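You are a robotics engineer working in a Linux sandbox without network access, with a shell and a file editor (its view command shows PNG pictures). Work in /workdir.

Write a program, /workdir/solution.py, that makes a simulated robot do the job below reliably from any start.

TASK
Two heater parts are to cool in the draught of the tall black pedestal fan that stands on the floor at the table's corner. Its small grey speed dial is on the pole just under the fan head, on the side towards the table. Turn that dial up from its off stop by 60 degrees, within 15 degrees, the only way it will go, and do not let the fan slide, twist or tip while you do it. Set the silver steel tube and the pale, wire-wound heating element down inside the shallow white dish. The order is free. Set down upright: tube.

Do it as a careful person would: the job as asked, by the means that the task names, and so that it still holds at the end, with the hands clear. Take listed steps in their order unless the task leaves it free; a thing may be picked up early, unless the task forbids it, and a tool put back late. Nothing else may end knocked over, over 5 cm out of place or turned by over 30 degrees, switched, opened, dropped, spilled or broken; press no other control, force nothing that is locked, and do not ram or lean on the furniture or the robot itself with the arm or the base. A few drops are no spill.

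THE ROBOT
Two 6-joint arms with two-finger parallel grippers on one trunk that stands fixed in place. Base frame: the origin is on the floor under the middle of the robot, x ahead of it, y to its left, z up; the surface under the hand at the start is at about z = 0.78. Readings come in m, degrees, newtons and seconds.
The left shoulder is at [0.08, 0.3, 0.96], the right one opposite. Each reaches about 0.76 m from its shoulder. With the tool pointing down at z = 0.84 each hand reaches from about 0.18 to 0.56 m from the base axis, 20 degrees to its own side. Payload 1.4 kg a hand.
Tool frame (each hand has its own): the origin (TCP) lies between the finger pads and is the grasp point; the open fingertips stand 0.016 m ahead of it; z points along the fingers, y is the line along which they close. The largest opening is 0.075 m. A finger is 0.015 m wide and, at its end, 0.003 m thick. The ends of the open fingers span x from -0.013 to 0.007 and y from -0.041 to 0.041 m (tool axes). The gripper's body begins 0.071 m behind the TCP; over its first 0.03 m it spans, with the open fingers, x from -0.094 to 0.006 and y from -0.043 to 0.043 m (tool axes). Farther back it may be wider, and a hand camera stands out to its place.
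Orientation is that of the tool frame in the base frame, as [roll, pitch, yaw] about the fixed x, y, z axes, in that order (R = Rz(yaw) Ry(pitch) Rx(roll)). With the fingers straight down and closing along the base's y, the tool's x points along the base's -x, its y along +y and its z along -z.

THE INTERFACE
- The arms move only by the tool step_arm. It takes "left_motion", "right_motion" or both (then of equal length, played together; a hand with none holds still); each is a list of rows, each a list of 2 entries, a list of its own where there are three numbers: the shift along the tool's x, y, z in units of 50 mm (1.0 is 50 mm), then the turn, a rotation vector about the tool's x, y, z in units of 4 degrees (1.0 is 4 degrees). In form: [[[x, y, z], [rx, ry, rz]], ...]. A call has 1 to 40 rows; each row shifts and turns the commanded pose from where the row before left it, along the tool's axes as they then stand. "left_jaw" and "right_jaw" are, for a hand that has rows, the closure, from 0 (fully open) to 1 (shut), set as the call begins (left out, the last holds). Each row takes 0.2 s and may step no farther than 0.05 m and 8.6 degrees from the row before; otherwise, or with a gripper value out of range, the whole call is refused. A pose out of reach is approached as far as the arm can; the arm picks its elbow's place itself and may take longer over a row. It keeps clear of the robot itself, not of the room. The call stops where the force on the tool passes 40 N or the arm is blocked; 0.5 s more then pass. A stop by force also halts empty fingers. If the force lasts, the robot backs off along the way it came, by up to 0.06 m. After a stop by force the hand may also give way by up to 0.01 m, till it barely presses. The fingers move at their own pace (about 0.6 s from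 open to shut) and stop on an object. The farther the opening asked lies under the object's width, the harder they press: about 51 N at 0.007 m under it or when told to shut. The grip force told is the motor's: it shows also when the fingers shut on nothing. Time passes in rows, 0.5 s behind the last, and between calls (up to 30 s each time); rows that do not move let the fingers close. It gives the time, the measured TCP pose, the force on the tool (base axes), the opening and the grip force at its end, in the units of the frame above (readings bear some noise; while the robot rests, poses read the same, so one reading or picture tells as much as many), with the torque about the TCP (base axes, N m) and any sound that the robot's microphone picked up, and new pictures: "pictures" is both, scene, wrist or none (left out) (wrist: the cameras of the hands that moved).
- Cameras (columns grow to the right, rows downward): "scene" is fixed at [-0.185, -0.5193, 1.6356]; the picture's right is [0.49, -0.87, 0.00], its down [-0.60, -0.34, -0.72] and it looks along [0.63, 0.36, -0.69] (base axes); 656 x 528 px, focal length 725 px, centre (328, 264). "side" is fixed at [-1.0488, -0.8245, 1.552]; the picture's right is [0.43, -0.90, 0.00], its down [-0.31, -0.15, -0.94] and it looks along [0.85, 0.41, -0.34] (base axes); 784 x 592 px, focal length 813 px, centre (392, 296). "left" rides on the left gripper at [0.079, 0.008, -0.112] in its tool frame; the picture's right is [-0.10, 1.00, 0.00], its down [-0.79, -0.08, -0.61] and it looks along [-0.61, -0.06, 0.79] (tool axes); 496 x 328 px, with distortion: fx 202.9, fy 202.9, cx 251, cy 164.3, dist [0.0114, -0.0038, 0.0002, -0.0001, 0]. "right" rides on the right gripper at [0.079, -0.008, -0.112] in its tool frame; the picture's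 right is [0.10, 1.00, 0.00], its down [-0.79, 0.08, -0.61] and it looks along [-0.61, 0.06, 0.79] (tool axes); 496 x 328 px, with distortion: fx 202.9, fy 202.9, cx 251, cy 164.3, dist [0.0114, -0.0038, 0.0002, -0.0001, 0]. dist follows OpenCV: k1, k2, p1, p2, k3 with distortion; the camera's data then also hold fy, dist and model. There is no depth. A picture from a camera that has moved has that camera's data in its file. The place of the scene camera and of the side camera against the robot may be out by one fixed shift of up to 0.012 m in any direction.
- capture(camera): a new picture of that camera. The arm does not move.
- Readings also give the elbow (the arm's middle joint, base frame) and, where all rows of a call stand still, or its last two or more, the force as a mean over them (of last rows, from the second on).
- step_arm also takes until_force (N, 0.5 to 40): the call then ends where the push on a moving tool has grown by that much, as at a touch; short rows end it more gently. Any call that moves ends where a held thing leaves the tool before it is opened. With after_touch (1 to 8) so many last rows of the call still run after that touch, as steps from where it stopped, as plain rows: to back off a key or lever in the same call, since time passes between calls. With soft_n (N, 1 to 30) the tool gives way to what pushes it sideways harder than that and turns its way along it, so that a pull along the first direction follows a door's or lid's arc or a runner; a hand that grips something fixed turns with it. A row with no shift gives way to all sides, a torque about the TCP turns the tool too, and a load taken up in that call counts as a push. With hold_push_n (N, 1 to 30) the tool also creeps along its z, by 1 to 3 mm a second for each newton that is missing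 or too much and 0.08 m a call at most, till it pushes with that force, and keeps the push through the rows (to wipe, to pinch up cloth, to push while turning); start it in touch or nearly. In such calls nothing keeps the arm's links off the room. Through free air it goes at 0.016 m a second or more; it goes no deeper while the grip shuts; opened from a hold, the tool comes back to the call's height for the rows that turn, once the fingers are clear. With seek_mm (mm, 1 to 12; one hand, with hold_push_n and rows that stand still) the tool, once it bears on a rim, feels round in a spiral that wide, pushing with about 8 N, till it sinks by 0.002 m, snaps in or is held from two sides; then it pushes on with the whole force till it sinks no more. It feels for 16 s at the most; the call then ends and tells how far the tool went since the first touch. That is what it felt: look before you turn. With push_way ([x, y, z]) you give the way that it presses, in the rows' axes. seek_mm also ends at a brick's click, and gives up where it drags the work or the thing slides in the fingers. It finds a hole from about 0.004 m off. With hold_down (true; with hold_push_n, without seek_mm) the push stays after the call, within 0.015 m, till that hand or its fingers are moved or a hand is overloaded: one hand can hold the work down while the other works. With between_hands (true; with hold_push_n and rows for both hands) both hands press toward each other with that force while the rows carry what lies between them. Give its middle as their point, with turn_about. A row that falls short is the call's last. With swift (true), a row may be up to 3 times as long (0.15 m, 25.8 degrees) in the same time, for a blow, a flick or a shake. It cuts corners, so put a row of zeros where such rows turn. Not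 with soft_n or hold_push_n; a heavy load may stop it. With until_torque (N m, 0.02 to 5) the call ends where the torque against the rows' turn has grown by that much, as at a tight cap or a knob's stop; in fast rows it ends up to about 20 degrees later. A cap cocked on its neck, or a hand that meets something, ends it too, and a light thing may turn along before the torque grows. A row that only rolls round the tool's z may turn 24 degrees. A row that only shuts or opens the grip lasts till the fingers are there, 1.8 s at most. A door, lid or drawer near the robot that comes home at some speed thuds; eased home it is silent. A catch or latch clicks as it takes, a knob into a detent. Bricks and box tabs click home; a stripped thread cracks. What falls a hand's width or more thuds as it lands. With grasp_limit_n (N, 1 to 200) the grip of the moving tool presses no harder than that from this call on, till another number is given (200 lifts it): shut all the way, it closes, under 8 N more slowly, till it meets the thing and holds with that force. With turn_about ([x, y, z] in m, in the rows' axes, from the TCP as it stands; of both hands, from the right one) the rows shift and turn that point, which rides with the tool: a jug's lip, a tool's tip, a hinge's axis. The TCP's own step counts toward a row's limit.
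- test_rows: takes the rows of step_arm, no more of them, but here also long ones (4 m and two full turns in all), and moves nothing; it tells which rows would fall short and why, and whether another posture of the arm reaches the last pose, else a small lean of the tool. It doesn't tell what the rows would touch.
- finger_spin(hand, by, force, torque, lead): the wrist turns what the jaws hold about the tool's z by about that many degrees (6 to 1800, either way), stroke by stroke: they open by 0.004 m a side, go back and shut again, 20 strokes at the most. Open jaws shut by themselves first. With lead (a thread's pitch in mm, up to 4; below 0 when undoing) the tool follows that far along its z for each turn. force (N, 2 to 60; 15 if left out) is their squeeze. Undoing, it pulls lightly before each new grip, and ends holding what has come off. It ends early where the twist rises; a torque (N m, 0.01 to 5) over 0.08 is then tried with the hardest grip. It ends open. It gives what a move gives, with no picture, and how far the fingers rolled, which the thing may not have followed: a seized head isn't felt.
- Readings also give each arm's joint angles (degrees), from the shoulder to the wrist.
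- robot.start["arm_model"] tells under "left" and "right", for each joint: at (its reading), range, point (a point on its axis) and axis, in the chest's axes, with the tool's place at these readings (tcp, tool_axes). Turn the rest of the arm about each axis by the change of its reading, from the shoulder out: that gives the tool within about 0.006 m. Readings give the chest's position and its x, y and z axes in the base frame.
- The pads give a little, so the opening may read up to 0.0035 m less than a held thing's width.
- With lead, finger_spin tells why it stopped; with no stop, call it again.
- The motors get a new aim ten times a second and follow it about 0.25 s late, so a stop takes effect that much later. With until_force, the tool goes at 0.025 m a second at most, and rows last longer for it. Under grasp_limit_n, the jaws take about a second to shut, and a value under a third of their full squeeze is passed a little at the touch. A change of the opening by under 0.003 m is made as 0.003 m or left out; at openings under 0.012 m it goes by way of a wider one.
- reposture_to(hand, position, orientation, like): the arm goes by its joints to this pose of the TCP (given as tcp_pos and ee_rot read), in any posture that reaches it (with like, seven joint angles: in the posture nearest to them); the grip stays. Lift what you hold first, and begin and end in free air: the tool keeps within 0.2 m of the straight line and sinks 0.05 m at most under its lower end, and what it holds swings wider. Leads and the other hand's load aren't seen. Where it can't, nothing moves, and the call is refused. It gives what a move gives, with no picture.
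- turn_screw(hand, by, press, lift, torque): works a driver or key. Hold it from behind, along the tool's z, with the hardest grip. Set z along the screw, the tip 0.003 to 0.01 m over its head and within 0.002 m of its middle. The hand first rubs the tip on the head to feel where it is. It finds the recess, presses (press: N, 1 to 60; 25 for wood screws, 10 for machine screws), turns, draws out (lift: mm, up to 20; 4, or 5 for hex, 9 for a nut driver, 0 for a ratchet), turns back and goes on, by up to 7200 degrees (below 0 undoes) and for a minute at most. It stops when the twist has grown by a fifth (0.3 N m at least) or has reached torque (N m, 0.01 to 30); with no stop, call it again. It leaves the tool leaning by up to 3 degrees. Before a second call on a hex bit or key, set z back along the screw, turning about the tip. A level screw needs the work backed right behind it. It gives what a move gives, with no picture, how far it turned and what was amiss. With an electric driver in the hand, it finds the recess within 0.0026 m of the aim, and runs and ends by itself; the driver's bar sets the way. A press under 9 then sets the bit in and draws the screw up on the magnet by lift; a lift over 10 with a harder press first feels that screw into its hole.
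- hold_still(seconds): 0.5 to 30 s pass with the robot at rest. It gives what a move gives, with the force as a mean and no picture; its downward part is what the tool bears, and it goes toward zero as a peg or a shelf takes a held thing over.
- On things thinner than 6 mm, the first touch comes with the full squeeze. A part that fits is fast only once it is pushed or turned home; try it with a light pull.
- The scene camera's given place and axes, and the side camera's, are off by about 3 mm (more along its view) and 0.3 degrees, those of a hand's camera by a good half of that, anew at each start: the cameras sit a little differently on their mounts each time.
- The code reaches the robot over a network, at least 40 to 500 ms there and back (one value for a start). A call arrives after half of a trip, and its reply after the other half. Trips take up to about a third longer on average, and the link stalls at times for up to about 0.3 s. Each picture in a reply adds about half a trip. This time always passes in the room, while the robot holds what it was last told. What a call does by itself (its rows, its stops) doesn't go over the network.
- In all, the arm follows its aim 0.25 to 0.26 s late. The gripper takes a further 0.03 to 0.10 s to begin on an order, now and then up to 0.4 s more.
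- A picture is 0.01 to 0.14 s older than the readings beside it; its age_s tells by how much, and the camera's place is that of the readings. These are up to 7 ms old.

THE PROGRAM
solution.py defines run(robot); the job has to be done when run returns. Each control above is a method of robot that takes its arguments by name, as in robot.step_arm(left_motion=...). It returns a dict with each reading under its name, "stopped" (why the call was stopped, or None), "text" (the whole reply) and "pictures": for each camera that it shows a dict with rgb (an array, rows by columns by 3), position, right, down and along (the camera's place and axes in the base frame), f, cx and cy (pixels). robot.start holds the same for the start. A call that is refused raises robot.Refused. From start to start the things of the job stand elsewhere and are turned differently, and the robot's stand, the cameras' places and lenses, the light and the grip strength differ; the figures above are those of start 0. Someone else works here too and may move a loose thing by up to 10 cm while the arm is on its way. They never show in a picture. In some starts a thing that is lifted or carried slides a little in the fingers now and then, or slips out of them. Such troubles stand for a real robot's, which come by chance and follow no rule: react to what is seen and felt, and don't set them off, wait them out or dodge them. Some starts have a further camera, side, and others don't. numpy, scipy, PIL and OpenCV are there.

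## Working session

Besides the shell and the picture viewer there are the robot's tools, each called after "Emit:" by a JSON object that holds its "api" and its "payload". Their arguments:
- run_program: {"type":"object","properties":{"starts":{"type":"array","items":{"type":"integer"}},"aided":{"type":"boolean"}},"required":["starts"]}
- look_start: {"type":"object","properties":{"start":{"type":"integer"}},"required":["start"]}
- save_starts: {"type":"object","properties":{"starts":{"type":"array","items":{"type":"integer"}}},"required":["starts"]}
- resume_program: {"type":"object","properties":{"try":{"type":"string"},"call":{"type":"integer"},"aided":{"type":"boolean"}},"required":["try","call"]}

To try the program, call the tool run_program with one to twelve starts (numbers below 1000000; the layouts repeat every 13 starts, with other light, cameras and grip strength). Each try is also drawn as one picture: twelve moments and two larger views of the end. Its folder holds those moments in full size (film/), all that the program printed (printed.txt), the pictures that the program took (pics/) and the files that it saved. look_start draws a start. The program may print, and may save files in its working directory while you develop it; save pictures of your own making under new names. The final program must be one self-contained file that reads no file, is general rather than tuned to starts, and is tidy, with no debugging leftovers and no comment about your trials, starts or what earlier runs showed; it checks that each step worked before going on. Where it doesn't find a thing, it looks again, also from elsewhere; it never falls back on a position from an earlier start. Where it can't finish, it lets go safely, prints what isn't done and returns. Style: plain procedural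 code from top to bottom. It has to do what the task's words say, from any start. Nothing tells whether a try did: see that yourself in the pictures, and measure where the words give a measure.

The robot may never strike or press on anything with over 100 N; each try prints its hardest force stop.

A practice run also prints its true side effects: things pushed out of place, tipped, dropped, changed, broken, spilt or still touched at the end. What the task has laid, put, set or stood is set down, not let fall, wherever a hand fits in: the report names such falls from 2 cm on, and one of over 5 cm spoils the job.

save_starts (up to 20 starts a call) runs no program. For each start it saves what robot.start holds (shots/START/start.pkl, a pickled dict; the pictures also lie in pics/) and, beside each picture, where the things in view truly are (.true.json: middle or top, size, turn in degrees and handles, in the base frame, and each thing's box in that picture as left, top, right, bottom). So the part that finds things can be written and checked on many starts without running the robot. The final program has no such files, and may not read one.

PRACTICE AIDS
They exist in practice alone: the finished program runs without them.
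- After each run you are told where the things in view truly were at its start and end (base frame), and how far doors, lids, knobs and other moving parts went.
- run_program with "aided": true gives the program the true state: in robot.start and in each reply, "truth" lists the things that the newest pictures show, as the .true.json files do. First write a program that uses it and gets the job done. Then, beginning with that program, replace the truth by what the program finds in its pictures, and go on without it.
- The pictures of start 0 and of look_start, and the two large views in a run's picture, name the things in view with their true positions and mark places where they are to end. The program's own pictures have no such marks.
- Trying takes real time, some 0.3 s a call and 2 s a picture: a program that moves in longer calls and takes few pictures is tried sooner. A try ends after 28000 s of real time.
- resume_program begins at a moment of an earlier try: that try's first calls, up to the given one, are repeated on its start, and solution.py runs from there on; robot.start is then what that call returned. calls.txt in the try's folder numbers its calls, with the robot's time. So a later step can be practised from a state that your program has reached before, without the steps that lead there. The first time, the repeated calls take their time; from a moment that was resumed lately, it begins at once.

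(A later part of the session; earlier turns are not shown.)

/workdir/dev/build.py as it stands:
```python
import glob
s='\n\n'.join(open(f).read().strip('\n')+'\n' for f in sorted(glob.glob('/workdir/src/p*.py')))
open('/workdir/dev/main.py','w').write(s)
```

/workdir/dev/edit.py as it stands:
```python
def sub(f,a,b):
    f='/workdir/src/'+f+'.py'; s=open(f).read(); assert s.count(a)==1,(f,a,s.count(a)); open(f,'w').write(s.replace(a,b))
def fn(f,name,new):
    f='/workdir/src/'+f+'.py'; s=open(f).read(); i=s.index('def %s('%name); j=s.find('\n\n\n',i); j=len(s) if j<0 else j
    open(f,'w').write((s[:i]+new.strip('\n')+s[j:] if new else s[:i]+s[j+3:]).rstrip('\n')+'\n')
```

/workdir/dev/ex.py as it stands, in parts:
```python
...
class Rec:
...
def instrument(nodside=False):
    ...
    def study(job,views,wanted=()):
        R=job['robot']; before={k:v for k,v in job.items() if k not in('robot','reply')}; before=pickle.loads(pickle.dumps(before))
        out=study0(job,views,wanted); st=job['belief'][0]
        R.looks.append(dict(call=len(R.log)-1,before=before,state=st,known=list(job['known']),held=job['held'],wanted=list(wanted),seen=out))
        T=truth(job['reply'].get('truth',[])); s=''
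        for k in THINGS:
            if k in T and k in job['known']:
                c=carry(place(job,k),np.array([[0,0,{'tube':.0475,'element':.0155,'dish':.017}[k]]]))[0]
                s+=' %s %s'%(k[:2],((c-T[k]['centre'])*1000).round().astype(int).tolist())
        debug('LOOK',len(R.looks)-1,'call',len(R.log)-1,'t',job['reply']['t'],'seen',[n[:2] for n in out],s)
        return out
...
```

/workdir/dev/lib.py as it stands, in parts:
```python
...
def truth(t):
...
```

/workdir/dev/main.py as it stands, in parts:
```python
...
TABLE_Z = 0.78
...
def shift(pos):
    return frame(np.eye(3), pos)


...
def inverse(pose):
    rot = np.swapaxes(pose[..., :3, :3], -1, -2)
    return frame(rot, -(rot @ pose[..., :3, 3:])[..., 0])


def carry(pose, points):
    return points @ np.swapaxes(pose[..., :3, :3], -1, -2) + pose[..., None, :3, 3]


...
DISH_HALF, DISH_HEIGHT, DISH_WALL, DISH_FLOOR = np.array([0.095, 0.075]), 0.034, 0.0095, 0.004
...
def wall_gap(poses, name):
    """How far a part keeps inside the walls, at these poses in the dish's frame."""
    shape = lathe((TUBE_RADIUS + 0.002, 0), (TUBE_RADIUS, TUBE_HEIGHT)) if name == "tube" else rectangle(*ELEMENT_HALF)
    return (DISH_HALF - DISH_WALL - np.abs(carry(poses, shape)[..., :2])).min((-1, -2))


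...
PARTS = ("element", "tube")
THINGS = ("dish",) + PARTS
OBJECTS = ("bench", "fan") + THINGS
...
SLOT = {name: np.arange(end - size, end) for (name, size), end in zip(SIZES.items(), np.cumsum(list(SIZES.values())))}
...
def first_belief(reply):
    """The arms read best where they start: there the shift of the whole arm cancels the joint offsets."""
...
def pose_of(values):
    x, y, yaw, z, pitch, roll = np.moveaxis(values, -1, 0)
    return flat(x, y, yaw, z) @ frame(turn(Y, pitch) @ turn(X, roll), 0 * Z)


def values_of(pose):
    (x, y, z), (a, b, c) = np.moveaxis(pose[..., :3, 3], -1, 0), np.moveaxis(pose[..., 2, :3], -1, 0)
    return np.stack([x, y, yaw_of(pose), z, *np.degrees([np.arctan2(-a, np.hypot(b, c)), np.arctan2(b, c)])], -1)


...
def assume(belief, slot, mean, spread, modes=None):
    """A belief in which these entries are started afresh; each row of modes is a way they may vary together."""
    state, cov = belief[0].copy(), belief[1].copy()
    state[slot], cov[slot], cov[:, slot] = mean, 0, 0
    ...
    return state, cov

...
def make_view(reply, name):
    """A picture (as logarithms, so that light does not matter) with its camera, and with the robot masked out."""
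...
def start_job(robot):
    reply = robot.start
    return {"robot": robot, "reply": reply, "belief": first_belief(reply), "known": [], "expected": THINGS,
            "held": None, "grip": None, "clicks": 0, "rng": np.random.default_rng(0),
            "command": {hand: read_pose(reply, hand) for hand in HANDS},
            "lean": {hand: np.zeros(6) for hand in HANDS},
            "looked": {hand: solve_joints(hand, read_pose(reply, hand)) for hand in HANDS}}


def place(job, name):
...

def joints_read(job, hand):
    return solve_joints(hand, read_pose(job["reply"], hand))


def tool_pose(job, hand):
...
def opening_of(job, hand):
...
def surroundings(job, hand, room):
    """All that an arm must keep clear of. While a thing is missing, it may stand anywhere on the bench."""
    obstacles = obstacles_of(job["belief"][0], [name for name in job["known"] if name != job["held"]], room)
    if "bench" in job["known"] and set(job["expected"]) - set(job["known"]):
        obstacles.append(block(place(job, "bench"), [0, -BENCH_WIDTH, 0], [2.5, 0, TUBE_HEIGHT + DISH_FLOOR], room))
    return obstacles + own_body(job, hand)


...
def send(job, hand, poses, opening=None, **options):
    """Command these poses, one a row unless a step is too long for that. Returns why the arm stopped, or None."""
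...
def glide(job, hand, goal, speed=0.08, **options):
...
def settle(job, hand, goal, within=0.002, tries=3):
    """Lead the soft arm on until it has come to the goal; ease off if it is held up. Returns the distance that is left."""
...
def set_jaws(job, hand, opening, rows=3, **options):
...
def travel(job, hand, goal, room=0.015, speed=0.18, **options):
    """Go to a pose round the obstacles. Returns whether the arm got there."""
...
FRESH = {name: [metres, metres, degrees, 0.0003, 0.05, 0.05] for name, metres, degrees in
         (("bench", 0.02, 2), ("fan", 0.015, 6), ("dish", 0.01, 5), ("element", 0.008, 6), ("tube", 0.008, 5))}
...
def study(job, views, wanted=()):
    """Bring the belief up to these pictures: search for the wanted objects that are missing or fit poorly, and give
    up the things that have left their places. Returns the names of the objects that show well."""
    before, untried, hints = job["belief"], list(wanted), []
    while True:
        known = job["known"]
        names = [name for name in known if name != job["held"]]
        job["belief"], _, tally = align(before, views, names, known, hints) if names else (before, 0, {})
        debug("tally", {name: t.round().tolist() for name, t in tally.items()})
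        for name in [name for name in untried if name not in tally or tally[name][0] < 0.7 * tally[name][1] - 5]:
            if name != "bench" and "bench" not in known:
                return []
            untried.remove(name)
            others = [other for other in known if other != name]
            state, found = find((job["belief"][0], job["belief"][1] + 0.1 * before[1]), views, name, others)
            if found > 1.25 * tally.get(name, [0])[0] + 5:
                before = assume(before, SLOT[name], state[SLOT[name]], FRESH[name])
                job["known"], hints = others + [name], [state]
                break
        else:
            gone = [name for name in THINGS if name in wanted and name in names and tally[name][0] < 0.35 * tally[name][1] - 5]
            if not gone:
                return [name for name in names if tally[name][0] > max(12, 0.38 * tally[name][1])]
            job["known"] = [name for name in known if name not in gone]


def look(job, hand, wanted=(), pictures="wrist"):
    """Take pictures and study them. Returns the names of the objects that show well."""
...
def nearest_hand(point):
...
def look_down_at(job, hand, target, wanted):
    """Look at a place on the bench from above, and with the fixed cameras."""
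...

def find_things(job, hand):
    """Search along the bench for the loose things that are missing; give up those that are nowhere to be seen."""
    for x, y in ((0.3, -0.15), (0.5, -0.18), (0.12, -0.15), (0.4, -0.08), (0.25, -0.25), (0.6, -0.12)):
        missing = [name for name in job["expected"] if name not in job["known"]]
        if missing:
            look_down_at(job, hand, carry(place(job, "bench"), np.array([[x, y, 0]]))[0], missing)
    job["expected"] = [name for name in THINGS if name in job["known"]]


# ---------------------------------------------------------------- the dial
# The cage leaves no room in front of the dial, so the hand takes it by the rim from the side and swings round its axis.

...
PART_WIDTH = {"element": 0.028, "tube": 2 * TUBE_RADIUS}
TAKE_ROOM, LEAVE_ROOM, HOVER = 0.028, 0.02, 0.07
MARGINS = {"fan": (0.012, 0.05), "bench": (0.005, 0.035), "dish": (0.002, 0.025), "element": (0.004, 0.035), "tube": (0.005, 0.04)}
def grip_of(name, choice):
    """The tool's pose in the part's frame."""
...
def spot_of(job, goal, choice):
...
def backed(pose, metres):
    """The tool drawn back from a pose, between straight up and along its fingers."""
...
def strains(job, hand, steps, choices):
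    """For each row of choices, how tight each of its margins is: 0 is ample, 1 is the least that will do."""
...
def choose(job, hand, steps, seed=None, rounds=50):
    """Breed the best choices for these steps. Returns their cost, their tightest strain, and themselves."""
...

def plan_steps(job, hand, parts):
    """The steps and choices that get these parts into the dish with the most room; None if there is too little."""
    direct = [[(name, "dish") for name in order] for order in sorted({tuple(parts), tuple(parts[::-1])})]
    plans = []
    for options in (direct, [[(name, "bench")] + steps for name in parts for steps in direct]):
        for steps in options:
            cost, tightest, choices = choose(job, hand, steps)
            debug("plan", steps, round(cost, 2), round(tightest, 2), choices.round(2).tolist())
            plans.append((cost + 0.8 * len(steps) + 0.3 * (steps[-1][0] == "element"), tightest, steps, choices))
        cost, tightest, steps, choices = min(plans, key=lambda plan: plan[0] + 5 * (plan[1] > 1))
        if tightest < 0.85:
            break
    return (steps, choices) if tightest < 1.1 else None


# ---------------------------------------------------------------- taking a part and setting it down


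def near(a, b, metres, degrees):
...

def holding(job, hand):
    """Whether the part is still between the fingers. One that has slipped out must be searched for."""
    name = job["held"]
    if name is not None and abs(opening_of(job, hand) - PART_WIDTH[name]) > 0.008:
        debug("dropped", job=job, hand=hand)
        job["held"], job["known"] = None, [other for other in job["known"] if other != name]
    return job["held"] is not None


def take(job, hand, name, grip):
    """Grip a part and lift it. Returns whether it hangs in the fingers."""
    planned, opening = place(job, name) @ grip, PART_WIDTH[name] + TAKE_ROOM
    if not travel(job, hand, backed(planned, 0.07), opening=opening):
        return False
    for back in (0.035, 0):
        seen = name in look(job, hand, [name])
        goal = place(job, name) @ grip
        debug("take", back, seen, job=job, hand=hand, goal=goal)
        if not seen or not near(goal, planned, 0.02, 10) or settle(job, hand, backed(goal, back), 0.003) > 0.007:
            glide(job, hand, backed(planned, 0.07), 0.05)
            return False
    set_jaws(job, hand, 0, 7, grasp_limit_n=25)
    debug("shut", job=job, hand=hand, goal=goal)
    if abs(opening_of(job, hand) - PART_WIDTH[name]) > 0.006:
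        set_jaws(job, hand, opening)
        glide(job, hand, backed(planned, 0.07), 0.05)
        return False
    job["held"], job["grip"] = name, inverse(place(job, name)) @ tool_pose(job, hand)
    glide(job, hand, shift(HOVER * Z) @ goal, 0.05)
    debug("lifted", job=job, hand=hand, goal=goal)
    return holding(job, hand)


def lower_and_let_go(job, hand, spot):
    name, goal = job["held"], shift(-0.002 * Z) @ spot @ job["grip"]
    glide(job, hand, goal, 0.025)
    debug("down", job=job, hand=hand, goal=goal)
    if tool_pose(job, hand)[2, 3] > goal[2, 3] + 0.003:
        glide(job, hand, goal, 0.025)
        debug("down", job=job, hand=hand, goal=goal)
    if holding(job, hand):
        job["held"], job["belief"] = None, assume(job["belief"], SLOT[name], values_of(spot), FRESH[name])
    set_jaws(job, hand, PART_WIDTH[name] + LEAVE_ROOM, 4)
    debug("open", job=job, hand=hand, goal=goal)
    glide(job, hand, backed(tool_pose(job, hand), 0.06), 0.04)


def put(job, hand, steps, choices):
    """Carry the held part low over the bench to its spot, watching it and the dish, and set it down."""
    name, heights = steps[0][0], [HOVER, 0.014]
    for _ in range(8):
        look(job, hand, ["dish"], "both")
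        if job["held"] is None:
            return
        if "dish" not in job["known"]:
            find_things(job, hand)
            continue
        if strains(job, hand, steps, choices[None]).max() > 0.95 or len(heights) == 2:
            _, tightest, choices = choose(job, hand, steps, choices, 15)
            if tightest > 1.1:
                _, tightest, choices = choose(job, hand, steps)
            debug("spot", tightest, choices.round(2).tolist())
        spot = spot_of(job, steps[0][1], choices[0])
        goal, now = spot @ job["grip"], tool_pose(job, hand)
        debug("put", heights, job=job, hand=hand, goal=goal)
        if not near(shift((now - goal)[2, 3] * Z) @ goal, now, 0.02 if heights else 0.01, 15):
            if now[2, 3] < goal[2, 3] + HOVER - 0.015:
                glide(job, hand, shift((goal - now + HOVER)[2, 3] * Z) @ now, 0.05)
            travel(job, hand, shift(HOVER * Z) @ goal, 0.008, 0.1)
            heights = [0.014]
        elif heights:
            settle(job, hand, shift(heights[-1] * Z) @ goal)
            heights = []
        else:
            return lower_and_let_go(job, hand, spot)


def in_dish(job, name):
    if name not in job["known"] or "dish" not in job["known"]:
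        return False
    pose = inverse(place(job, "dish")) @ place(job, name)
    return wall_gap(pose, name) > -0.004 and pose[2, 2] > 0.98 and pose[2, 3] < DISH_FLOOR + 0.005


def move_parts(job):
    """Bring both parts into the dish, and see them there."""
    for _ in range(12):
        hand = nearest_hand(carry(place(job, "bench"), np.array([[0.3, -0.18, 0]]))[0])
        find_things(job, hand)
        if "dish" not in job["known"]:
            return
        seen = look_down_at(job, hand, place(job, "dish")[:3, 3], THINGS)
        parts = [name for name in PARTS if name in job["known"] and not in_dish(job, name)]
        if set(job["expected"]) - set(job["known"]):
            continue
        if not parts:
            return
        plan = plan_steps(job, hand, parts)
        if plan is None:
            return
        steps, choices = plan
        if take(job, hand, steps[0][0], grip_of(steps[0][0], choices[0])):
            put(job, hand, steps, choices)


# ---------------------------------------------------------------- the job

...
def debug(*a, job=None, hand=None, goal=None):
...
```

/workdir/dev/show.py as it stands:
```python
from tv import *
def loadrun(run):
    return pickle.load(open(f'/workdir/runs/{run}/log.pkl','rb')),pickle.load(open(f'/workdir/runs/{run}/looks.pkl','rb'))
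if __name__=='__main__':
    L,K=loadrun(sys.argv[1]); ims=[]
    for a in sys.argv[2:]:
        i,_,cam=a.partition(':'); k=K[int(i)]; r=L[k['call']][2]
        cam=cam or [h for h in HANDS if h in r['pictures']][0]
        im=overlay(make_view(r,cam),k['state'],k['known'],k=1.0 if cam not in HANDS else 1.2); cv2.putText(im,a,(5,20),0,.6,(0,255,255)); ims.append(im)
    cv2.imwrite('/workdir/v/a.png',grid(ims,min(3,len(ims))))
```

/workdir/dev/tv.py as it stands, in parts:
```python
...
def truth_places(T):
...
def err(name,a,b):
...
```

```bash
cd /workdir/dev; python - <<'E'
from edit import *
sub('p3','''"held": None, "grip": None, "clicks": 0,''','''"held": None, "grip": None, "set down": set(), "clicks": 0,''')
sub('p3b','''    before, untried, hints = job["belief"], list(wanted), []''','''    before, untried, hints = job["belief"], [name for name in wanted if name != job["held"]], []''')
fn('p3b','find_things','''
def find_things(job, hand):
    """Search for the loose things that are missing, first where they were last seen and then along the bench; give
    up those that are nowhere to be seen."""
    along = np.array([[0.3, -0.15, 0], [0.5, -0.18, 0], [0.12, -0.15, 0], [0.4, -0.08, 0], [0.25, -0.25, 0], [0.6, -0.12, 0]])
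    last_seen = [place(job, name)[:3, 3] * [1, 1, 0] + TABLE_Z * Z for name in missing(job) if place(job, name)[2, 3] > 0]
    for target in last_seen + list(carry(place(job, "bench"), along)):
        if missing(job):
            look_down_at(job, hand, target, missing(job))
    job["expected"] = [name for name in THINGS if name in job["known"]]
''')
sub('p3','''def joints_read(''','''def missing(job):
    return [name for name in job["expected"] if name not in job["known"]]


def forget(job, name):
    job["known"] = [other for other in job["known"] if other != name]


def joints_read(''')
sub('p3','''set(job["expected"]) - set(job["known"])''','missing(job)')
fn('p6','holding','''
def holding(job, hand):
    """Whether the part is still between the fingers. One that has slipped out must be searched for."""
    name = job["held"]
    if name is not None and abs(opening_of(job, hand) - PART_WIDTH[name]) > 0.008:
        debug("dropped", job=job, hand=hand)
        below = values_of(tool_pose(job, hand) @ inverse(job["grip"]))
        job["held"], job["belief"] = None, assume(job["belief"], SLOT[name], below, FRESH[name])
        forget(job, name)
    return job["held"] is not None
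''')
fn('p6','take','''
def take(job, hand, name, grip):
    """Grip a part and lift it. Returns whether it hangs in the fingers."""
    planned, opening = place(job, name) @ grip, PART_WIDTH[name] + TAKE_ROOM
    if not travel(job, hand, backed(planned, 0.07), opening=opening):
        return False
    for back in (0.035, 0):
        seen = name in look(job, hand, [name])
        goal = place(job, name) @ grip
        debug("take", back, seen, job=job, hand=hand, goal=goal)
        if not seen or not near(goal, planned, 0.02, 10) or settle(job, hand, backed(goal, back), 0.003) > 0.007:
            break
    else:
        set_jaws(job, hand, 0, 7, grasp_limit_n=GRIP_FORCE)
        debug("shut", job=job, hand=hand, goal=goal)
        if abs(opening_of(job, hand) - PART_WIDTH[name]) < 0.006:
            job["held"], job["grip"] = name, inverse(place(job, name)) @ tool_pose(job, hand)
            job["set down"].discard(name)
            glide(job, hand, shift(HOVER * Z) @ goal, 0.05)
            debug("lifted", job=job, hand=hand, goal=goal)
            return holding(job, hand)
        set_jaws(job, hand, opening)
    glide(job, hand, backed(planned, 0.07), 0.05)
    forget(job, name)
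    return False
''')
fn('p6','lower_and_let_go','''
def lower_to_touch(job, hand, goal):
    """Lower the held part in short steps until it bears on something, which is early if it has slid in the fingers;
    then ease off. Returns whether it does."""
    height, lag = (tool_pose(job, hand) - goal)[2, 3], 0
    for _ in range(16):
        aim = min(height - 0.009, 0.045)
        stopped = glide(job, hand, shift(aim * Z) @ goal, 0.03)
        height = (tool_pose(job, hand) - goal)[2, 3]
        debug("down", round(aim * 1000), job=job, hand=hand, goal=goal)
        lag = lag + height - aim if height - aim > 0.004 else 0
        if stopped or not holding(job, hand) or height < -0.02:
            break
        if lag > 0.005 + min(max(height - 0.004, 0), 0.006):
            send(job, hand, shift((lag - 0.003) * Z) @ job["command"][hand][None])
            return True
    return False


def let_go(job, hand):
    name, values = job["held"], values_of(tool_pose(job, hand) @ inverse(job["grip"]))
    values[3:] = TABLE_Z + DISH_FLOOR * (wall_gap(inverse(place(job, "dish")) @ pose_of(values), name) > -0.02), 0, 0
    job["held"], job["belief"] = None, assume(job["belief"], SLOT[name], values, FRESH[name])
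    job["set down"].add(name)
    set_jaws(job, hand, PART_WIDTH[name] + LEAVE_ROOM, 4)
    debug("open", job=job, hand=hand)
    glide(job, hand, backed(tool_pose(job, hand), 0.06), 0.04)
''')
fn('p6','put','''
def put(job, hand, steps, choices):
    """Carry the held part to its spot, watching the dish, and set it down; failing that, where it was taken."""
    name, origin, touching = steps[0][0], place(job, steps[0][0]), False
    for attempt in range(14):
        dish = place(job, "dish")
        look(job, hand, ["dish"], "both")
        if job["held"] is None:
            return
        moved = "dish" not in job["known"] or not near(dish, place(job, "dish"), 0.012, 6)
        if touching and (attempt > 9 or not moved):
            break
        if touching:
            glide(job, hand, shift(HOVER * Z) @ tool_pose(job, hand), 0.05)
        if moved and attempt < 9:
            look_down_at(job, hand, place(job, "dish")[:3, 3], THINGS)
            find_things(job, hand)
        if not holding(job, hand):
            return
        spot = origin
        if "dish" in job["known"] and attempt < 9:
            if attempt == 0 or strains(job, hand, steps, choices[None]).max() > 0.95:
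                _, tightest, choices = choose(job, hand, steps, choices, 15)
                if tightest > 1.1:
                    _, tightest, choices = choose(job, hand, steps)
                debug("spot", tightest, choices.round(2).tolist())
            if strains(job, hand, steps, choices[None]).max() < 1.2:
                spot = spot_of(job, steps[0][1], choices[0])
        goal = spot @ job["grip"]
        debug("put", attempt, job=job, hand=hand, goal=goal)
        touching = near(shift(HOVER * Z) @ goal, tool_pose(job, hand), 0.025, 15) and lower_to_touch(job, hand, goal)
        if not touching and holding(job, hand):
            low = (goal - tool_pose(job, hand))[2, 3] + HOVER
            if low > 0.02:
                glide(job, hand, shift(low * Z) @ tool_pose(job, hand), 0.05)
            travel(job, hand, shift(HOVER * Z) @ goal, 0.008, 0.1)
    else:
        lower_to_touch(job, hand, shift((origin @ job["grip"] - tool_pose(job, hand))[2, 3] * Z) @ tool_pose(job, hand))
    if holding(job, hand):
        let_go(job, hand)
''')
fn('p6','move_parts','''
def move_parts(job):
    """Set both parts down in the dish, and see them there."""
    hand, doubts = nearest_hand(carry(place(job, "bench"), np.array([[0.3, -0.18, 0]]))[0]), 0
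    for _ in range(14):
        find_things(job, hand)
        if "dish" not in job["known"]:
            return
        look_down_at(job, hand, place(job, "dish")[:3, 3], THINGS)
        if missing(job):
            continue
        parts = [name for name in PARTS if name in job["known"] and not (in_dish(job, name) and name in job["set down"])]
        if not parts or doubts > 1:
            return
        plan = plan_steps(job, hand, parts)
        if plan is None:
            doubts += 1
            for name in parts:
                forget(job, name)
        elif take(job, hand, plan[0][0][0], grip_of(plan[0][0][0], plan[1][0])):
            put(job, hand, *plan)
''')
sub('p5','TAKE_ROOM, LEAVE_ROOM, HOVER = 0.028, 0.02, 0.07','TAKE_ROOM, LEAVE_ROOM, HOVER, GRIP_FORCE = 0.028, 0.02, 0.07, 25')
fn('p5','plan_steps','''
def plan_steps(job, hand, parts):
    """The steps and choices that get these parts, or else one of them, into the dish with the most room; None if there
    is too little."""
    direct = [[(name, "dish") for name in order] for order in sorted({tuple(parts), tuple(parts[::-1])})]
    plans = []
    for options in (direct, [[(name, "bench")] + steps for name in parts for steps in direct]):
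        for steps in options:
            cost, tightest, choices = choose(job, hand, steps)
            debug("plan", steps, round(cost, 2), round(tightest, 2), choices.round(2).tolist())
            plans.append((cost + 0.8 * len(steps) + 0.3 * (steps[-1][0] == "element"), tightest, steps, choices))
        cost, tightest, steps, choices = min(plans, key=lambda plan: plan[0] + 5 * (plan[1] > 1))
        if tightest < 0.85:
            break
    if tightest < 1.1:
        return steps, choices
    return None if len(parts) == 1 else plan_steps(job, hand, parts[:1]) or plan_steps(job, hand, parts[1:])
''')
s=open('ex.py').read()
s=s.replace("""        T=truth(job['reply'].get('truth',[])); s=''""","""        T=truth(job['reply'].get('truth',[])); s=''""")
open('ex.py','w').write(s)
E
python build.py; export OMP_NUM_THREADS=1 OPENBLAS_NUM_THREADS=1; cat > t12.py <<'E'
# replay find_room's second study on recorded runs
from show import *
D=[]; main.debug=lambda *a,**k: D.append(a)
side=int(sys.argv[1])
for run in sys.argv[2:]:
    L,K=loadrun(run); d=L[0][2]; P=truth_places(truth(d['truth']))
    class R: start=d
    job=start_job(R); views=[make_view(d,c) for c in d['pictures'] if side or c!='side']; t=time.time(); out=''
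    for stage in (0,1):
        if stage:
            r=L[K[1]['call']][2]; views+=[make_view(r,c) for c in r['pictures']]*(K[1]['call']>0); rough=job['belief'][0]
            job['belief'],job['known']=first_belief(d),[]
            for n in OBJECTS[:2]: job['belief']=assume(job['belief'],SLOT[n],rough[SLOT[n]],FRESH[n])
        study(job,views,OBJECTS[:2+3*stage]); out+=' ||'
        for n in OBJECTS[:2+3*stage]:
            out+=' %s %d,%d,%d'%(n[:2],*err(n,job['belief'][0][SLOT[n]],P[n]).round()) if n in job['known'] else ' !'+n[:2]
    print(run[4:],'%.0fs'%(time.time()-t),out,flush=True)
E
(python t12.py 1 011_start{3,20,10,11,12,13,14,2} >/tmp/o1 2>&1 & python t12.py 0 011_start{3,4,5,7,8,12,14} 010_start{1,6} > /tmp/o2 2>&1; wait); cat /tmp/o1 /tmp/o2
```

```text
start3 40s  || be 1,6,0 fa -2,6,0 || be -1,1,0 fa -1,4,0 di 0,2,0 el -1,1,0 tu -1,2,0
start20 40s  || be 4,6,0 fa 4,3,0 || be 2,3,0 fa 1,-1,0 di 2,-2,0 el 3,-2,1 tu 3,-2,0
start10 40s  || be 1,3,0 fa 5,2,0 || be 0,0,0 fa -1,0,0 di 0,0,0 el 0,0,0 tu 0,0,0
start11 38s  || be 2,0,0 fa 2,-3,3 || be 1,-2,0 fa 0,-2,0 di 3,-3,1 el 3,-3,0 tu 2,-3,0
start12 36s  || be 0,5,0 fa 2,-1,0 || be -1,5,0 fa -1,0,0 di 0,-2,0 el -1,-2,0 tu 0,-2,0
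start13 39s  || be 6,-2,0 fa 16,2,1 || be 1,-3,0 fa 2,-3,0 di 1,-5,0 el 0,-3,-1 tu 1,-4,0
start14 40s  || be 5,2,0 fa 7,2,0 || be 4,0,0 fa 1,-2,-1 di 6,-2,0 el 3,0,0 tu 4,-1,0
start2 40s  || be 3,6,0 fa 3,2,0 || be 1,5,0 fa 3,2,-1 di 2,-1,-1 el 1,2,0 tu 1,0,0
start3 31s  || be 1,1,0 fa -1,6,0 || be 1,1,1 fa -3,4,0 di 1,3,0 el 1,2,0 tu 1,4,0
start4 29s  || be -5,3,0 fa -2,-4,0 || be 0,1,0 fa 2,-1,-1 di -1,-1,0 !el tu -1,1,0
start5 32s  || be 0,-7,0 fa 2,-5,0 || be 0,-1,0 fa 1,-1,0 di 3,-3,0 el 2,-3,0 tu 2,-4,0
start7 29s  || be -1,1,0 fa -1,2,0 || be -2,1,0 fa -4,1,2 di -2,2,0 el -3,2,1 !tu
start8 29s  || be 2,1,0 fa 4,0,0 || be 0,0,0 fa 0,-1,-1 di 0,-1,0 el 0,0,0 tu 0,-1,0
start12 30s  || be 0,5,0 fa 1,-1,1 || be -3,4,0 fa -2,0,1 di 2,0,1 el 1,-2,1 tu 1,-1,0
start14 29s  || be -2,0,0 fa -2,0,18 || be 3,-1,0 fa 0,-5,-1 di 2,-3,0 el 2,-1,0 tu 3,-1,0
start1 31s  || be 4,2,0 fa 3,2,14 || be 0,1,0 fa 1,3,0 di 3,0,0 el 0,1,0 tu 1,1,0
start6 29s  || be 9,8,0 fa 23,10,37 || be 2,5,0 fa 0,4,0 !di el 0,7,2 tu 3,5,0
```

```bash
cd /workdir; cat solution.py; wc -l src/*.py
```

```text
import sys; sys.path.insert(0,'/workdir/dev')
from ex import *
def run(robot):
    robot=Rec(robot); instrument(); job=start_job(robot)
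    try: print(do_job(job))
    except Exception: traceback.print_exc(file=sys.stdout)
    finally: robot.save()
  285 src/p1.py
  438 src/p2.py
  196 src/p3.py
  153 src/p3b.py
  120 src/p4.py
   92 src/p5.py
  163 src/p6.py
    8 src/p9.py
 1455 total
```

```bash
cd /workdir; cat src/p1*.py
```

```text
import numpy as np
import cv2
from scipy.sparse import csr_matrix
from scipy.sparse.csgraph import dijkstra
from scipy.spatial import cKDTree
from scipy.spatial.transform import Rotation

# ---------------------------------------------------------------- geometry

X, Y, Z = np.eye(3)
TABLE_Z = 0.78


def turn(axis, angle):
    """Rotation matrices about a unit axis; the angle (degrees) may be an array."""
    a = np.radians(np.asarray(angle, float))[..., None, None]
    k = np.cross(np.eye(3), axis)
    return np.eye(3) + np.sin(a) * k + (1 - np.cos(a)) * (k @ k)


def frame(rot, pos):
    rot, pos = np.asarray(rot, float), np.asarray(pos, float)
    out = np.zeros(np.broadcast_shapes(rot.shape[:-2], pos.shape[:-1]) + (4, 4))
    out[..., :3, :3], out[..., :3, 3], out[..., 3, 3] = rot, pos, 1
    return out


def shift(pos):
    return frame(np.eye(3), pos)


def flat(x, y, yaw, z=TABLE_Z):
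    """The frame of something that stands on a level surface."""
    return frame(turn(Z, yaw), np.stack(np.broadcast_arrays(x, y, z), -1))


def inverse(pose):
    rot = np.swapaxes(pose[..., :3, :3], -1, -2)
    return frame(rot, -(rot @ pose[..., :3, 3:])[..., 0])


def carry(pose, points):
    return points @ np.swapaxes(pose[..., :3, :3], -1, -2) + pose[..., None, :3, 3]


def rotvec(rot):
    return Rotation.from_matrix(rot).as_rotvec()


def rotmat(vec):
    return Rotation.from_rotvec(vec).as_matrix()


def yaw_of(pose):
    return np.degrees(np.arctan2(pose[..., 1, 0], pose[..., 0, 0]))


def unit(v):
    return v / np.maximum(np.linalg.norm(v, axis=-1, keepdims=True), 1e-12)


def between(a, b, s):
    """Poses at the fractions s of the straight way from a to b."""
    s = np.asarray(s, float)[:, None]
    vec = rotvec(a[:3, :3].T @ b[:3, :3])
    return frame(a[:3, :3] @ rotmat(s * vec), a[:3, 3] + s * (b[:3, 3] - a[:3, 3]))


def apart(a, b):
    """Distance (m) and angle (degrees) between poses."""
    cos = ((a[..., :3, :3] * b[..., :3, :3]).sum((-1, -2)) - 1) / 2
    return np.linalg.norm(a[..., :3, 3] - b[..., :3, 3], axis=-1), np.degrees(np.arccos(np.clip(cos, -1, 1)))


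def combos(*values):
    return [g.ravel() for g in np.meshgrid(*values, indexing="ij")]


# ---------------------------------------------------------------- the arms

HANDS = ("right", "left")
SIDE = {"right": -1, "left": 1}
UPPER_ARM, FOREARM, FOREARM_OFFSET, WRIST_LINK = 0.264, 0.245, 0.06, 0.074
WRIST_TO_TCP = np.array([0.044, 0, 0.1663])
JOINT_LOW = np.array([-145, -88, 14, -88, -88, -118.0])
JOINT_HIGH = np.array([145, 118, 175, 88, 88, 118.0])
FULL_OPENING = 0.075


def arm_base(hand):
    return np.array([0.06, 0.3 * SIDE[hand], 0.96])


def link_frames(hand, q):
    """Frames of upper arm, forearm, wrist link and tool for joint angles q (the right arm's signs)."""
    q = np.moveaxis(np.asarray(q, float), -1, 0)
    upper = frame(turn(Z, q[0]), arm_base(hand)) @ frame(turn(Y, q[1]), 0.02 * X)
    fore = upper @ frame(turn(Y, q[2]), UPPER_ARM * Z)
    wrist = fore @ frame(turn(Y, q[3]), FOREARM * Z - FOREARM_OFFSET * X) @ shift(WRIST_LINK * Z)
    tool = wrist @ frame(turn(X, q[4]) @ turn(Z, q[5]), 0 * Z) @ shift(WRIST_TO_TCP)
    return upper, fore, wrist, tool


def joint_margin(q):
    """How many degrees the joints keep from their limits and from a tight fold (below 0: out of reach)."""
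    fold = np.maximum(q[..., 1] + 15, 140 - q[..., 2])
    return np.minimum(np.minimum(q - JOINT_LOW, JOINT_HIGH - q).min(-1), fold)


def solve_joints(hand, pose):
    """The joint angles for tool poses."""
    rot = pose[..., :3, :3]
    w = pose[..., :3, 3] - rot @ WRIST_TO_TCP - arm_base(hand)
    q1 = np.degrees(np.arctan2(w[..., 1], w[..., 0]))
    m = turn(Z, -q1) @ rot
    pitch = np.arctan2(m[..., 0, 2], m[..., 2, 2]) % (2 * np.pi)
    out = np.hypot(w[..., 0], w[..., 1]) - 0.02 - WRIST_LINK * np.sin(pitch)
    up = w[..., 2] - WRIST_LINK * np.cos(pitch)
    fore = np.hypot(FOREARM, FOREARM_OFFSET)
    bend = np.arccos(np.clip((out ** 2 + up ** 2 - UPPER_ARM ** 2 - fore ** 2) / (2 * UPPER_ARM * fore), -1, 1))
    q2 = np.arctan2(out, up) - np.arctan2(fore * np.sin(bend), UPPER_ARM + fore * np.cos(bend))
    q3 = bend + np.arctan2(FOREARM_OFFSET, FOREARM)
    return np.degrees(np.stack([np.radians(q1), q2, q3, pitch - q2 - q3, -np.arcsin(np.clip(m[..., 1, 2], -1, 1)),
                                np.arctan2(m[..., 1, 0], m[..., 1, 1])], -1))


def beads(a, b, n):
    return np.linspace(np.array(a, float), np.array(b, float), n)


def hand_balls(hand, opening):
    """Balls (x, y, z, radius) in the tool frame that cover the gripper."""
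    balls = [beads([-0.044, 0, -0.1, 0.034], [-0.044, 0, -0.166, 0.036], 3),
             beads([0.0, 0.008 * SIDE[hand], -0.12, 0.009], [0.06, 0.008 * SIDE[hand], -0.124, 0.009], 4),
             [[0.087, 0.008 * SIDE[hand], -0.122, 0.018]]]
    for s in (-1, 1):
        y = opening / 2
        balls += [beads([-0.005, s * 0.031, -0.076, 0.015], [-0.082, s * 0.031, -0.076, 0.015], 4),
                  beads([-0.003, s * (y + 0.012), -0.066, 0.013], [-0.082, s * (y + 0.012), -0.066, 0.013], 4),
                  beads([0.003, s * (y + 0.001), 0.013, 0.003], [-0.002, s * (y + 0.009), -0.046, 0.01], 7),
                  beads([-0.006, s * (y + 0.001), 0.011, 0.003], [-0.058, s * (y + 0.009), -0.048, 0.01], 7)]
    return np.vstack(balls + [[[-0.005, 0, -0.076, 0.015], [-0.082, 0, -0.076, 0.015]]])


LINK_BALLS = (beads([0, 0, 0.05, 0.045], [0, 0, UPPER_ARM, 0.052], 5),
              beads([-FOREARM_OFFSET, 0, 0.03, 0.05], [-FOREARM_OFFSET, 0, FOREARM, 0.042], 6),
              np.array([[-0.03, 0, -0.05, 0.036], [-0.04, 0, 0, 0.036], [-0.07, 0, 0, 0.038]]))


def body_balls(hand, q, opening, load=None):
    """Centres and radii of the balls that cover an arm, its gripper and its load."""
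    tool_balls = hand_balls(hand, opening) if load is None else np.vstack([hand_balls(hand, opening), load])
    parts = LINK_BALLS + (tool_balls,)
    centres = [carry(f, b[:, :3]) for f, b in zip(link_frames(hand, q), parts)]
    return np.concatenate(centres, -2), np.concatenate([b[:, 3] for b in parts])


# ---------------------------------------------------------------- obstacles: (shape, frame, half sizes, extra room)

DIAL_Z, DIAL_OUT, DIAL_RADIUS, DIAL_HALF = 0.955, 0.049, 0.0137, 0.0048
POLE_RADIUS, HEAD_Z, CAGE_OUT, CAGE_RADIUS = 0.0167, 1.171, 0.2, 0.29
TUBE_RADIUS, TUBE_HEIGHT = 0.0177, 0.0955
ELEMENT_HALF = np.array([0.05, 0.0155, 0.0155])
BENCH_WIDTH, POST = 0.367, ([0.078, -0.36, 0], [0.122, -0.315, 1.2])
DISH_HALF, DISH_HEIGHT, DISH_WALL, DISH_FLOOR = np.array([0.095, 0.075]), 0.034, 0.0095, 0.004


def block(pose, low, high, room=0.0):
    low, high = np.array(low, float), np.array(high, float)
    return "block", pose @ shift((low + high) / 2), (high - low) / 2, room


def rod(pose, radius, low, high, room=0.0):
    return "rod", pose @ shift((low + high) / 2 * Z), np.array([radius, radius, (high - low) / 2]), room


def object_obstacles(name, pose, room):
    """The fan's frame is on the floor under the pole, with x the way that it blows. The bench's is at the corner of its
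    top, with x along the edge that faces the fan. A loose thing's is in the middle of its underside."""
    if name == "fan":
        head = pose @ frame(turn(Y, 90), HEAD_Z * Z)
        return [rod(pose, POLE_RADIUS, 0, HEAD_Z, room), block(pose, [-0.02, -0.02, 0.91], [0.02, 0.02, 1.0], room + 0.01),
                rod(head, 0.0675, -0.115, 0.12, room), ("cage", *rod(head, CAGE_RADIUS, CAGE_OUT - 0.08, CAGE_OUT + 0.08, room)[1:])]
    if name == "bench":
        return [block(pose, [0, -1.2, -0.8], [2.5, 0, 0]), block(pose, *POST, room),
                block(pose, [0, -0.9, 0.48], [2.5, -0.327, 0.55], room)]
    if name == "tube":
        return [rod(pose, TUBE_RADIUS + 0.001, 0, TUBE_HEIGHT, room)]
    if name == "element":
        return [block(pose, -ELEMENT_HALF * [1, 1, 0], ELEMENT_HALF * [1, 1, 2], room)]
    (a, b), w, h = DISH_HALF, DISH_WALL, DISH_HEIGHT
    return [block(pose, [-a, -b, 0], [a, w - b, h], room), block(pose, [-a, b - w, 0], [a, b, h], room),
            block(pose, [-a, -b, 0], [w - a, b, h], room), block(pose, [a - w, -b, 0], [a, b, h], room)]


def thing_balls(name):
    """Balls that cover a part, in its own frame."""
    if name == "tube":
        return beads([0, 0, 0.017, 0.021], [0, 0, TUBE_HEIGHT - 0.015, 0.02], 5)
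    return beads([-0.036, 0, ELEMENT_HALF[2], 0.02], [0.036, 0, ELEMENT_HALF[2], 0.02], 5)


def wall_gap(poses, name):
    """How far a part keeps inside the walls, at these poses in the dish's frame."""
    shape = lathe((TUBE_RADIUS + 0.002, 0), (TUBE_RADIUS, TUBE_HEIGHT)) if name == "tube" else rectangle(*ELEMENT_HALF)
    return (DISH_HALF - DISH_WALL - np.abs(carry(poses, shape)[..., :2])).min((-1, -2))


def arm_obstacles(hand, q, room):
    upper, fore, wrist, tool = link_frames(hand, q)
    return [rod(upper, 0.052, -0.05, UPPER_ARM + 0.05, room), block(wrist, [-0.1, -0.04, -0.1], [0.01, 0.04, 0.04], room),
            rod(fore @ shift(-FOREARM_OFFSET * X), 0.05, -0.02, FOREARM + 0.04, room),
            block(tool, [-0.095, -0.06, -0.2], [0.1, 0.06, 0.016], room)]


DECK = block(np.eye(4), [-0.1, -0.43, 0.81], [0.155, 0.43, 0.87], 0.005)
MAST = rod(shift([-0.02, 0, 0]), 0.05, 0, 1.7, 0.02)


def distance(obstacle, points):
    shape, pose, half, room = obstacle
    x, y, z = np.abs(np.tensordot(pose[:3, :3], points - pose[:3, 3], (0, -1)))
    if shape == "block":
        beyond = [x - half[0], y - half[1], z - half[2]]
    else:
        radius = np.sqrt(x * x + y * y)
        depth = half[2] if shape == "rod" else np.interp(radius, [0.145, 0.235, 0.29], [0.08, 0.062, 0.02])
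        beyond = [radius - half[0], z - depth]
    return np.sqrt(sum(np.maximum(d, 0) ** 2 for d in beyond)) + np.minimum(np.max(beyond, 0), 0) - room


def gap(obstacles, centres, radii, most=0.05):
    """The least distance between sets of balls and the obstacles, counted up to a limit."""
    points, sizes = centres.reshape(-1, 3), np.broadcast_to(radii, centres.shape[:-1]).ravel()
    columns, margins = np.ascontiguousarray(points.T, np.float32), (sizes + most).astype(np.float32)
    least = np.full(len(points), most)
    for obstacle in obstacles:
        _, pose, half, room = obstacle
        bounds = zip(columns, pose[:3, 3].tolist(), (np.abs(pose[:3, :3]) @ half + room).tolist())
        near = np.flatnonzero(np.all([np.abs(c - middle) - extent < margins for c, middle, extent in bounds], 0))
        least[near] = np.minimum(least[near], distance(obstacle, points[near]) - sizes[near])
    return least.reshape(centres.shape[:-1]).min(-1)


def clearance(hand, q, opening, obstacles, load=None):
    return gap(obstacles, *body_balls(hand, q, opening, load))


def plan_joint_path(hand, start, goal, opening, obstacles, load=None, wish=0.03):
    """Tool poses along a clear way through joint space, found in a random road map; None if there is none."""
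    weight, ends = np.array([1, 1, 0.8, 0.5, 0.4, 0.25]) / 120, np.array([start, goal])
    end_gaps = clearance(hand, ends, opening, obstacles, load)
    least = min(end_gaps.min() - 0.002, 0.005)

    def best_route(nodes, i, j, checks):
        way = np.linspace(nodes[i], nodes[j], checks + 2)[1:-1]
        free = clearance(hand, way, opening, obstacles, load)
        crowding = (np.maximum(1 - free / wish, 0) ** 2).mean(0)
        cost = 0.005 + np.linalg.norm((nodes[i] - nodes[j]) * weight, axis=-1) * (1 + 10 * crowding)
        clear = (free.min(0) > least) & (joint_margin(way).min(0) > -3)
        graph = csr_matrix((cost[clear], (i[clear], j[clear])), (len(nodes), len(nodes)))
        before, route = dijkstra(graph, False, len(nodes) - 1, True)[1], [0]
        while before[route[-1]] >= 0:
            route.append(before[route[-1]])
        return nodes[route] if len(route) > 1 else None

    direct, rng = np.linspace(start, goal, 40), np.random.default_rng(0)
    enough = np.clip(np.linspace(*end_gaps, 40) - 0.003, least, wish)
    if np.all(clearance(hand, direct, opening, obstacles, load) > enough) and joint_margin(direct).min() > -3:
        return link_frames(hand, direct)[3]
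    for count in (250, 500, 800):
        nodes = start + rng.uniform(-0.3, 1.3, (6 * count, 1)).clip(0, 1) * (goal - start)
        nodes += rng.normal(size=nodes.shape) * rng.uniform(3, 35, (len(nodes), 1)) * [0.5, 1, 1, 1, 1, 1]
        nodes = nodes[(joint_margin(nodes) > 8) & (nodes[:, 2] > 40)]
        nodes = nodes[clearance(hand, nodes, opening, obstacles, load) > least + 0.01]
        nodes = np.vstack([start, nodes[:count], goal])
        j = cKDTree(nodes * weight).query(nodes * weight, min(12, len(nodes)))[1]
        pairs = np.unique(np.sort(np.c_[np.repeat(j[:, 0], j.shape[1] - 1), j[:, 1:].ravel()], 1), axis=0)
        route = best_route(nodes, *pairs.T, 4)
        if route is not None:
            route = best_route(route, *np.triu_indices(len(route), 1), 40)
        if route is not None:
            return link_frames(hand, np.vstack([np.linspace(a, b, 30) for a, b in zip(route, route[1:])]))[3]
    return None
```

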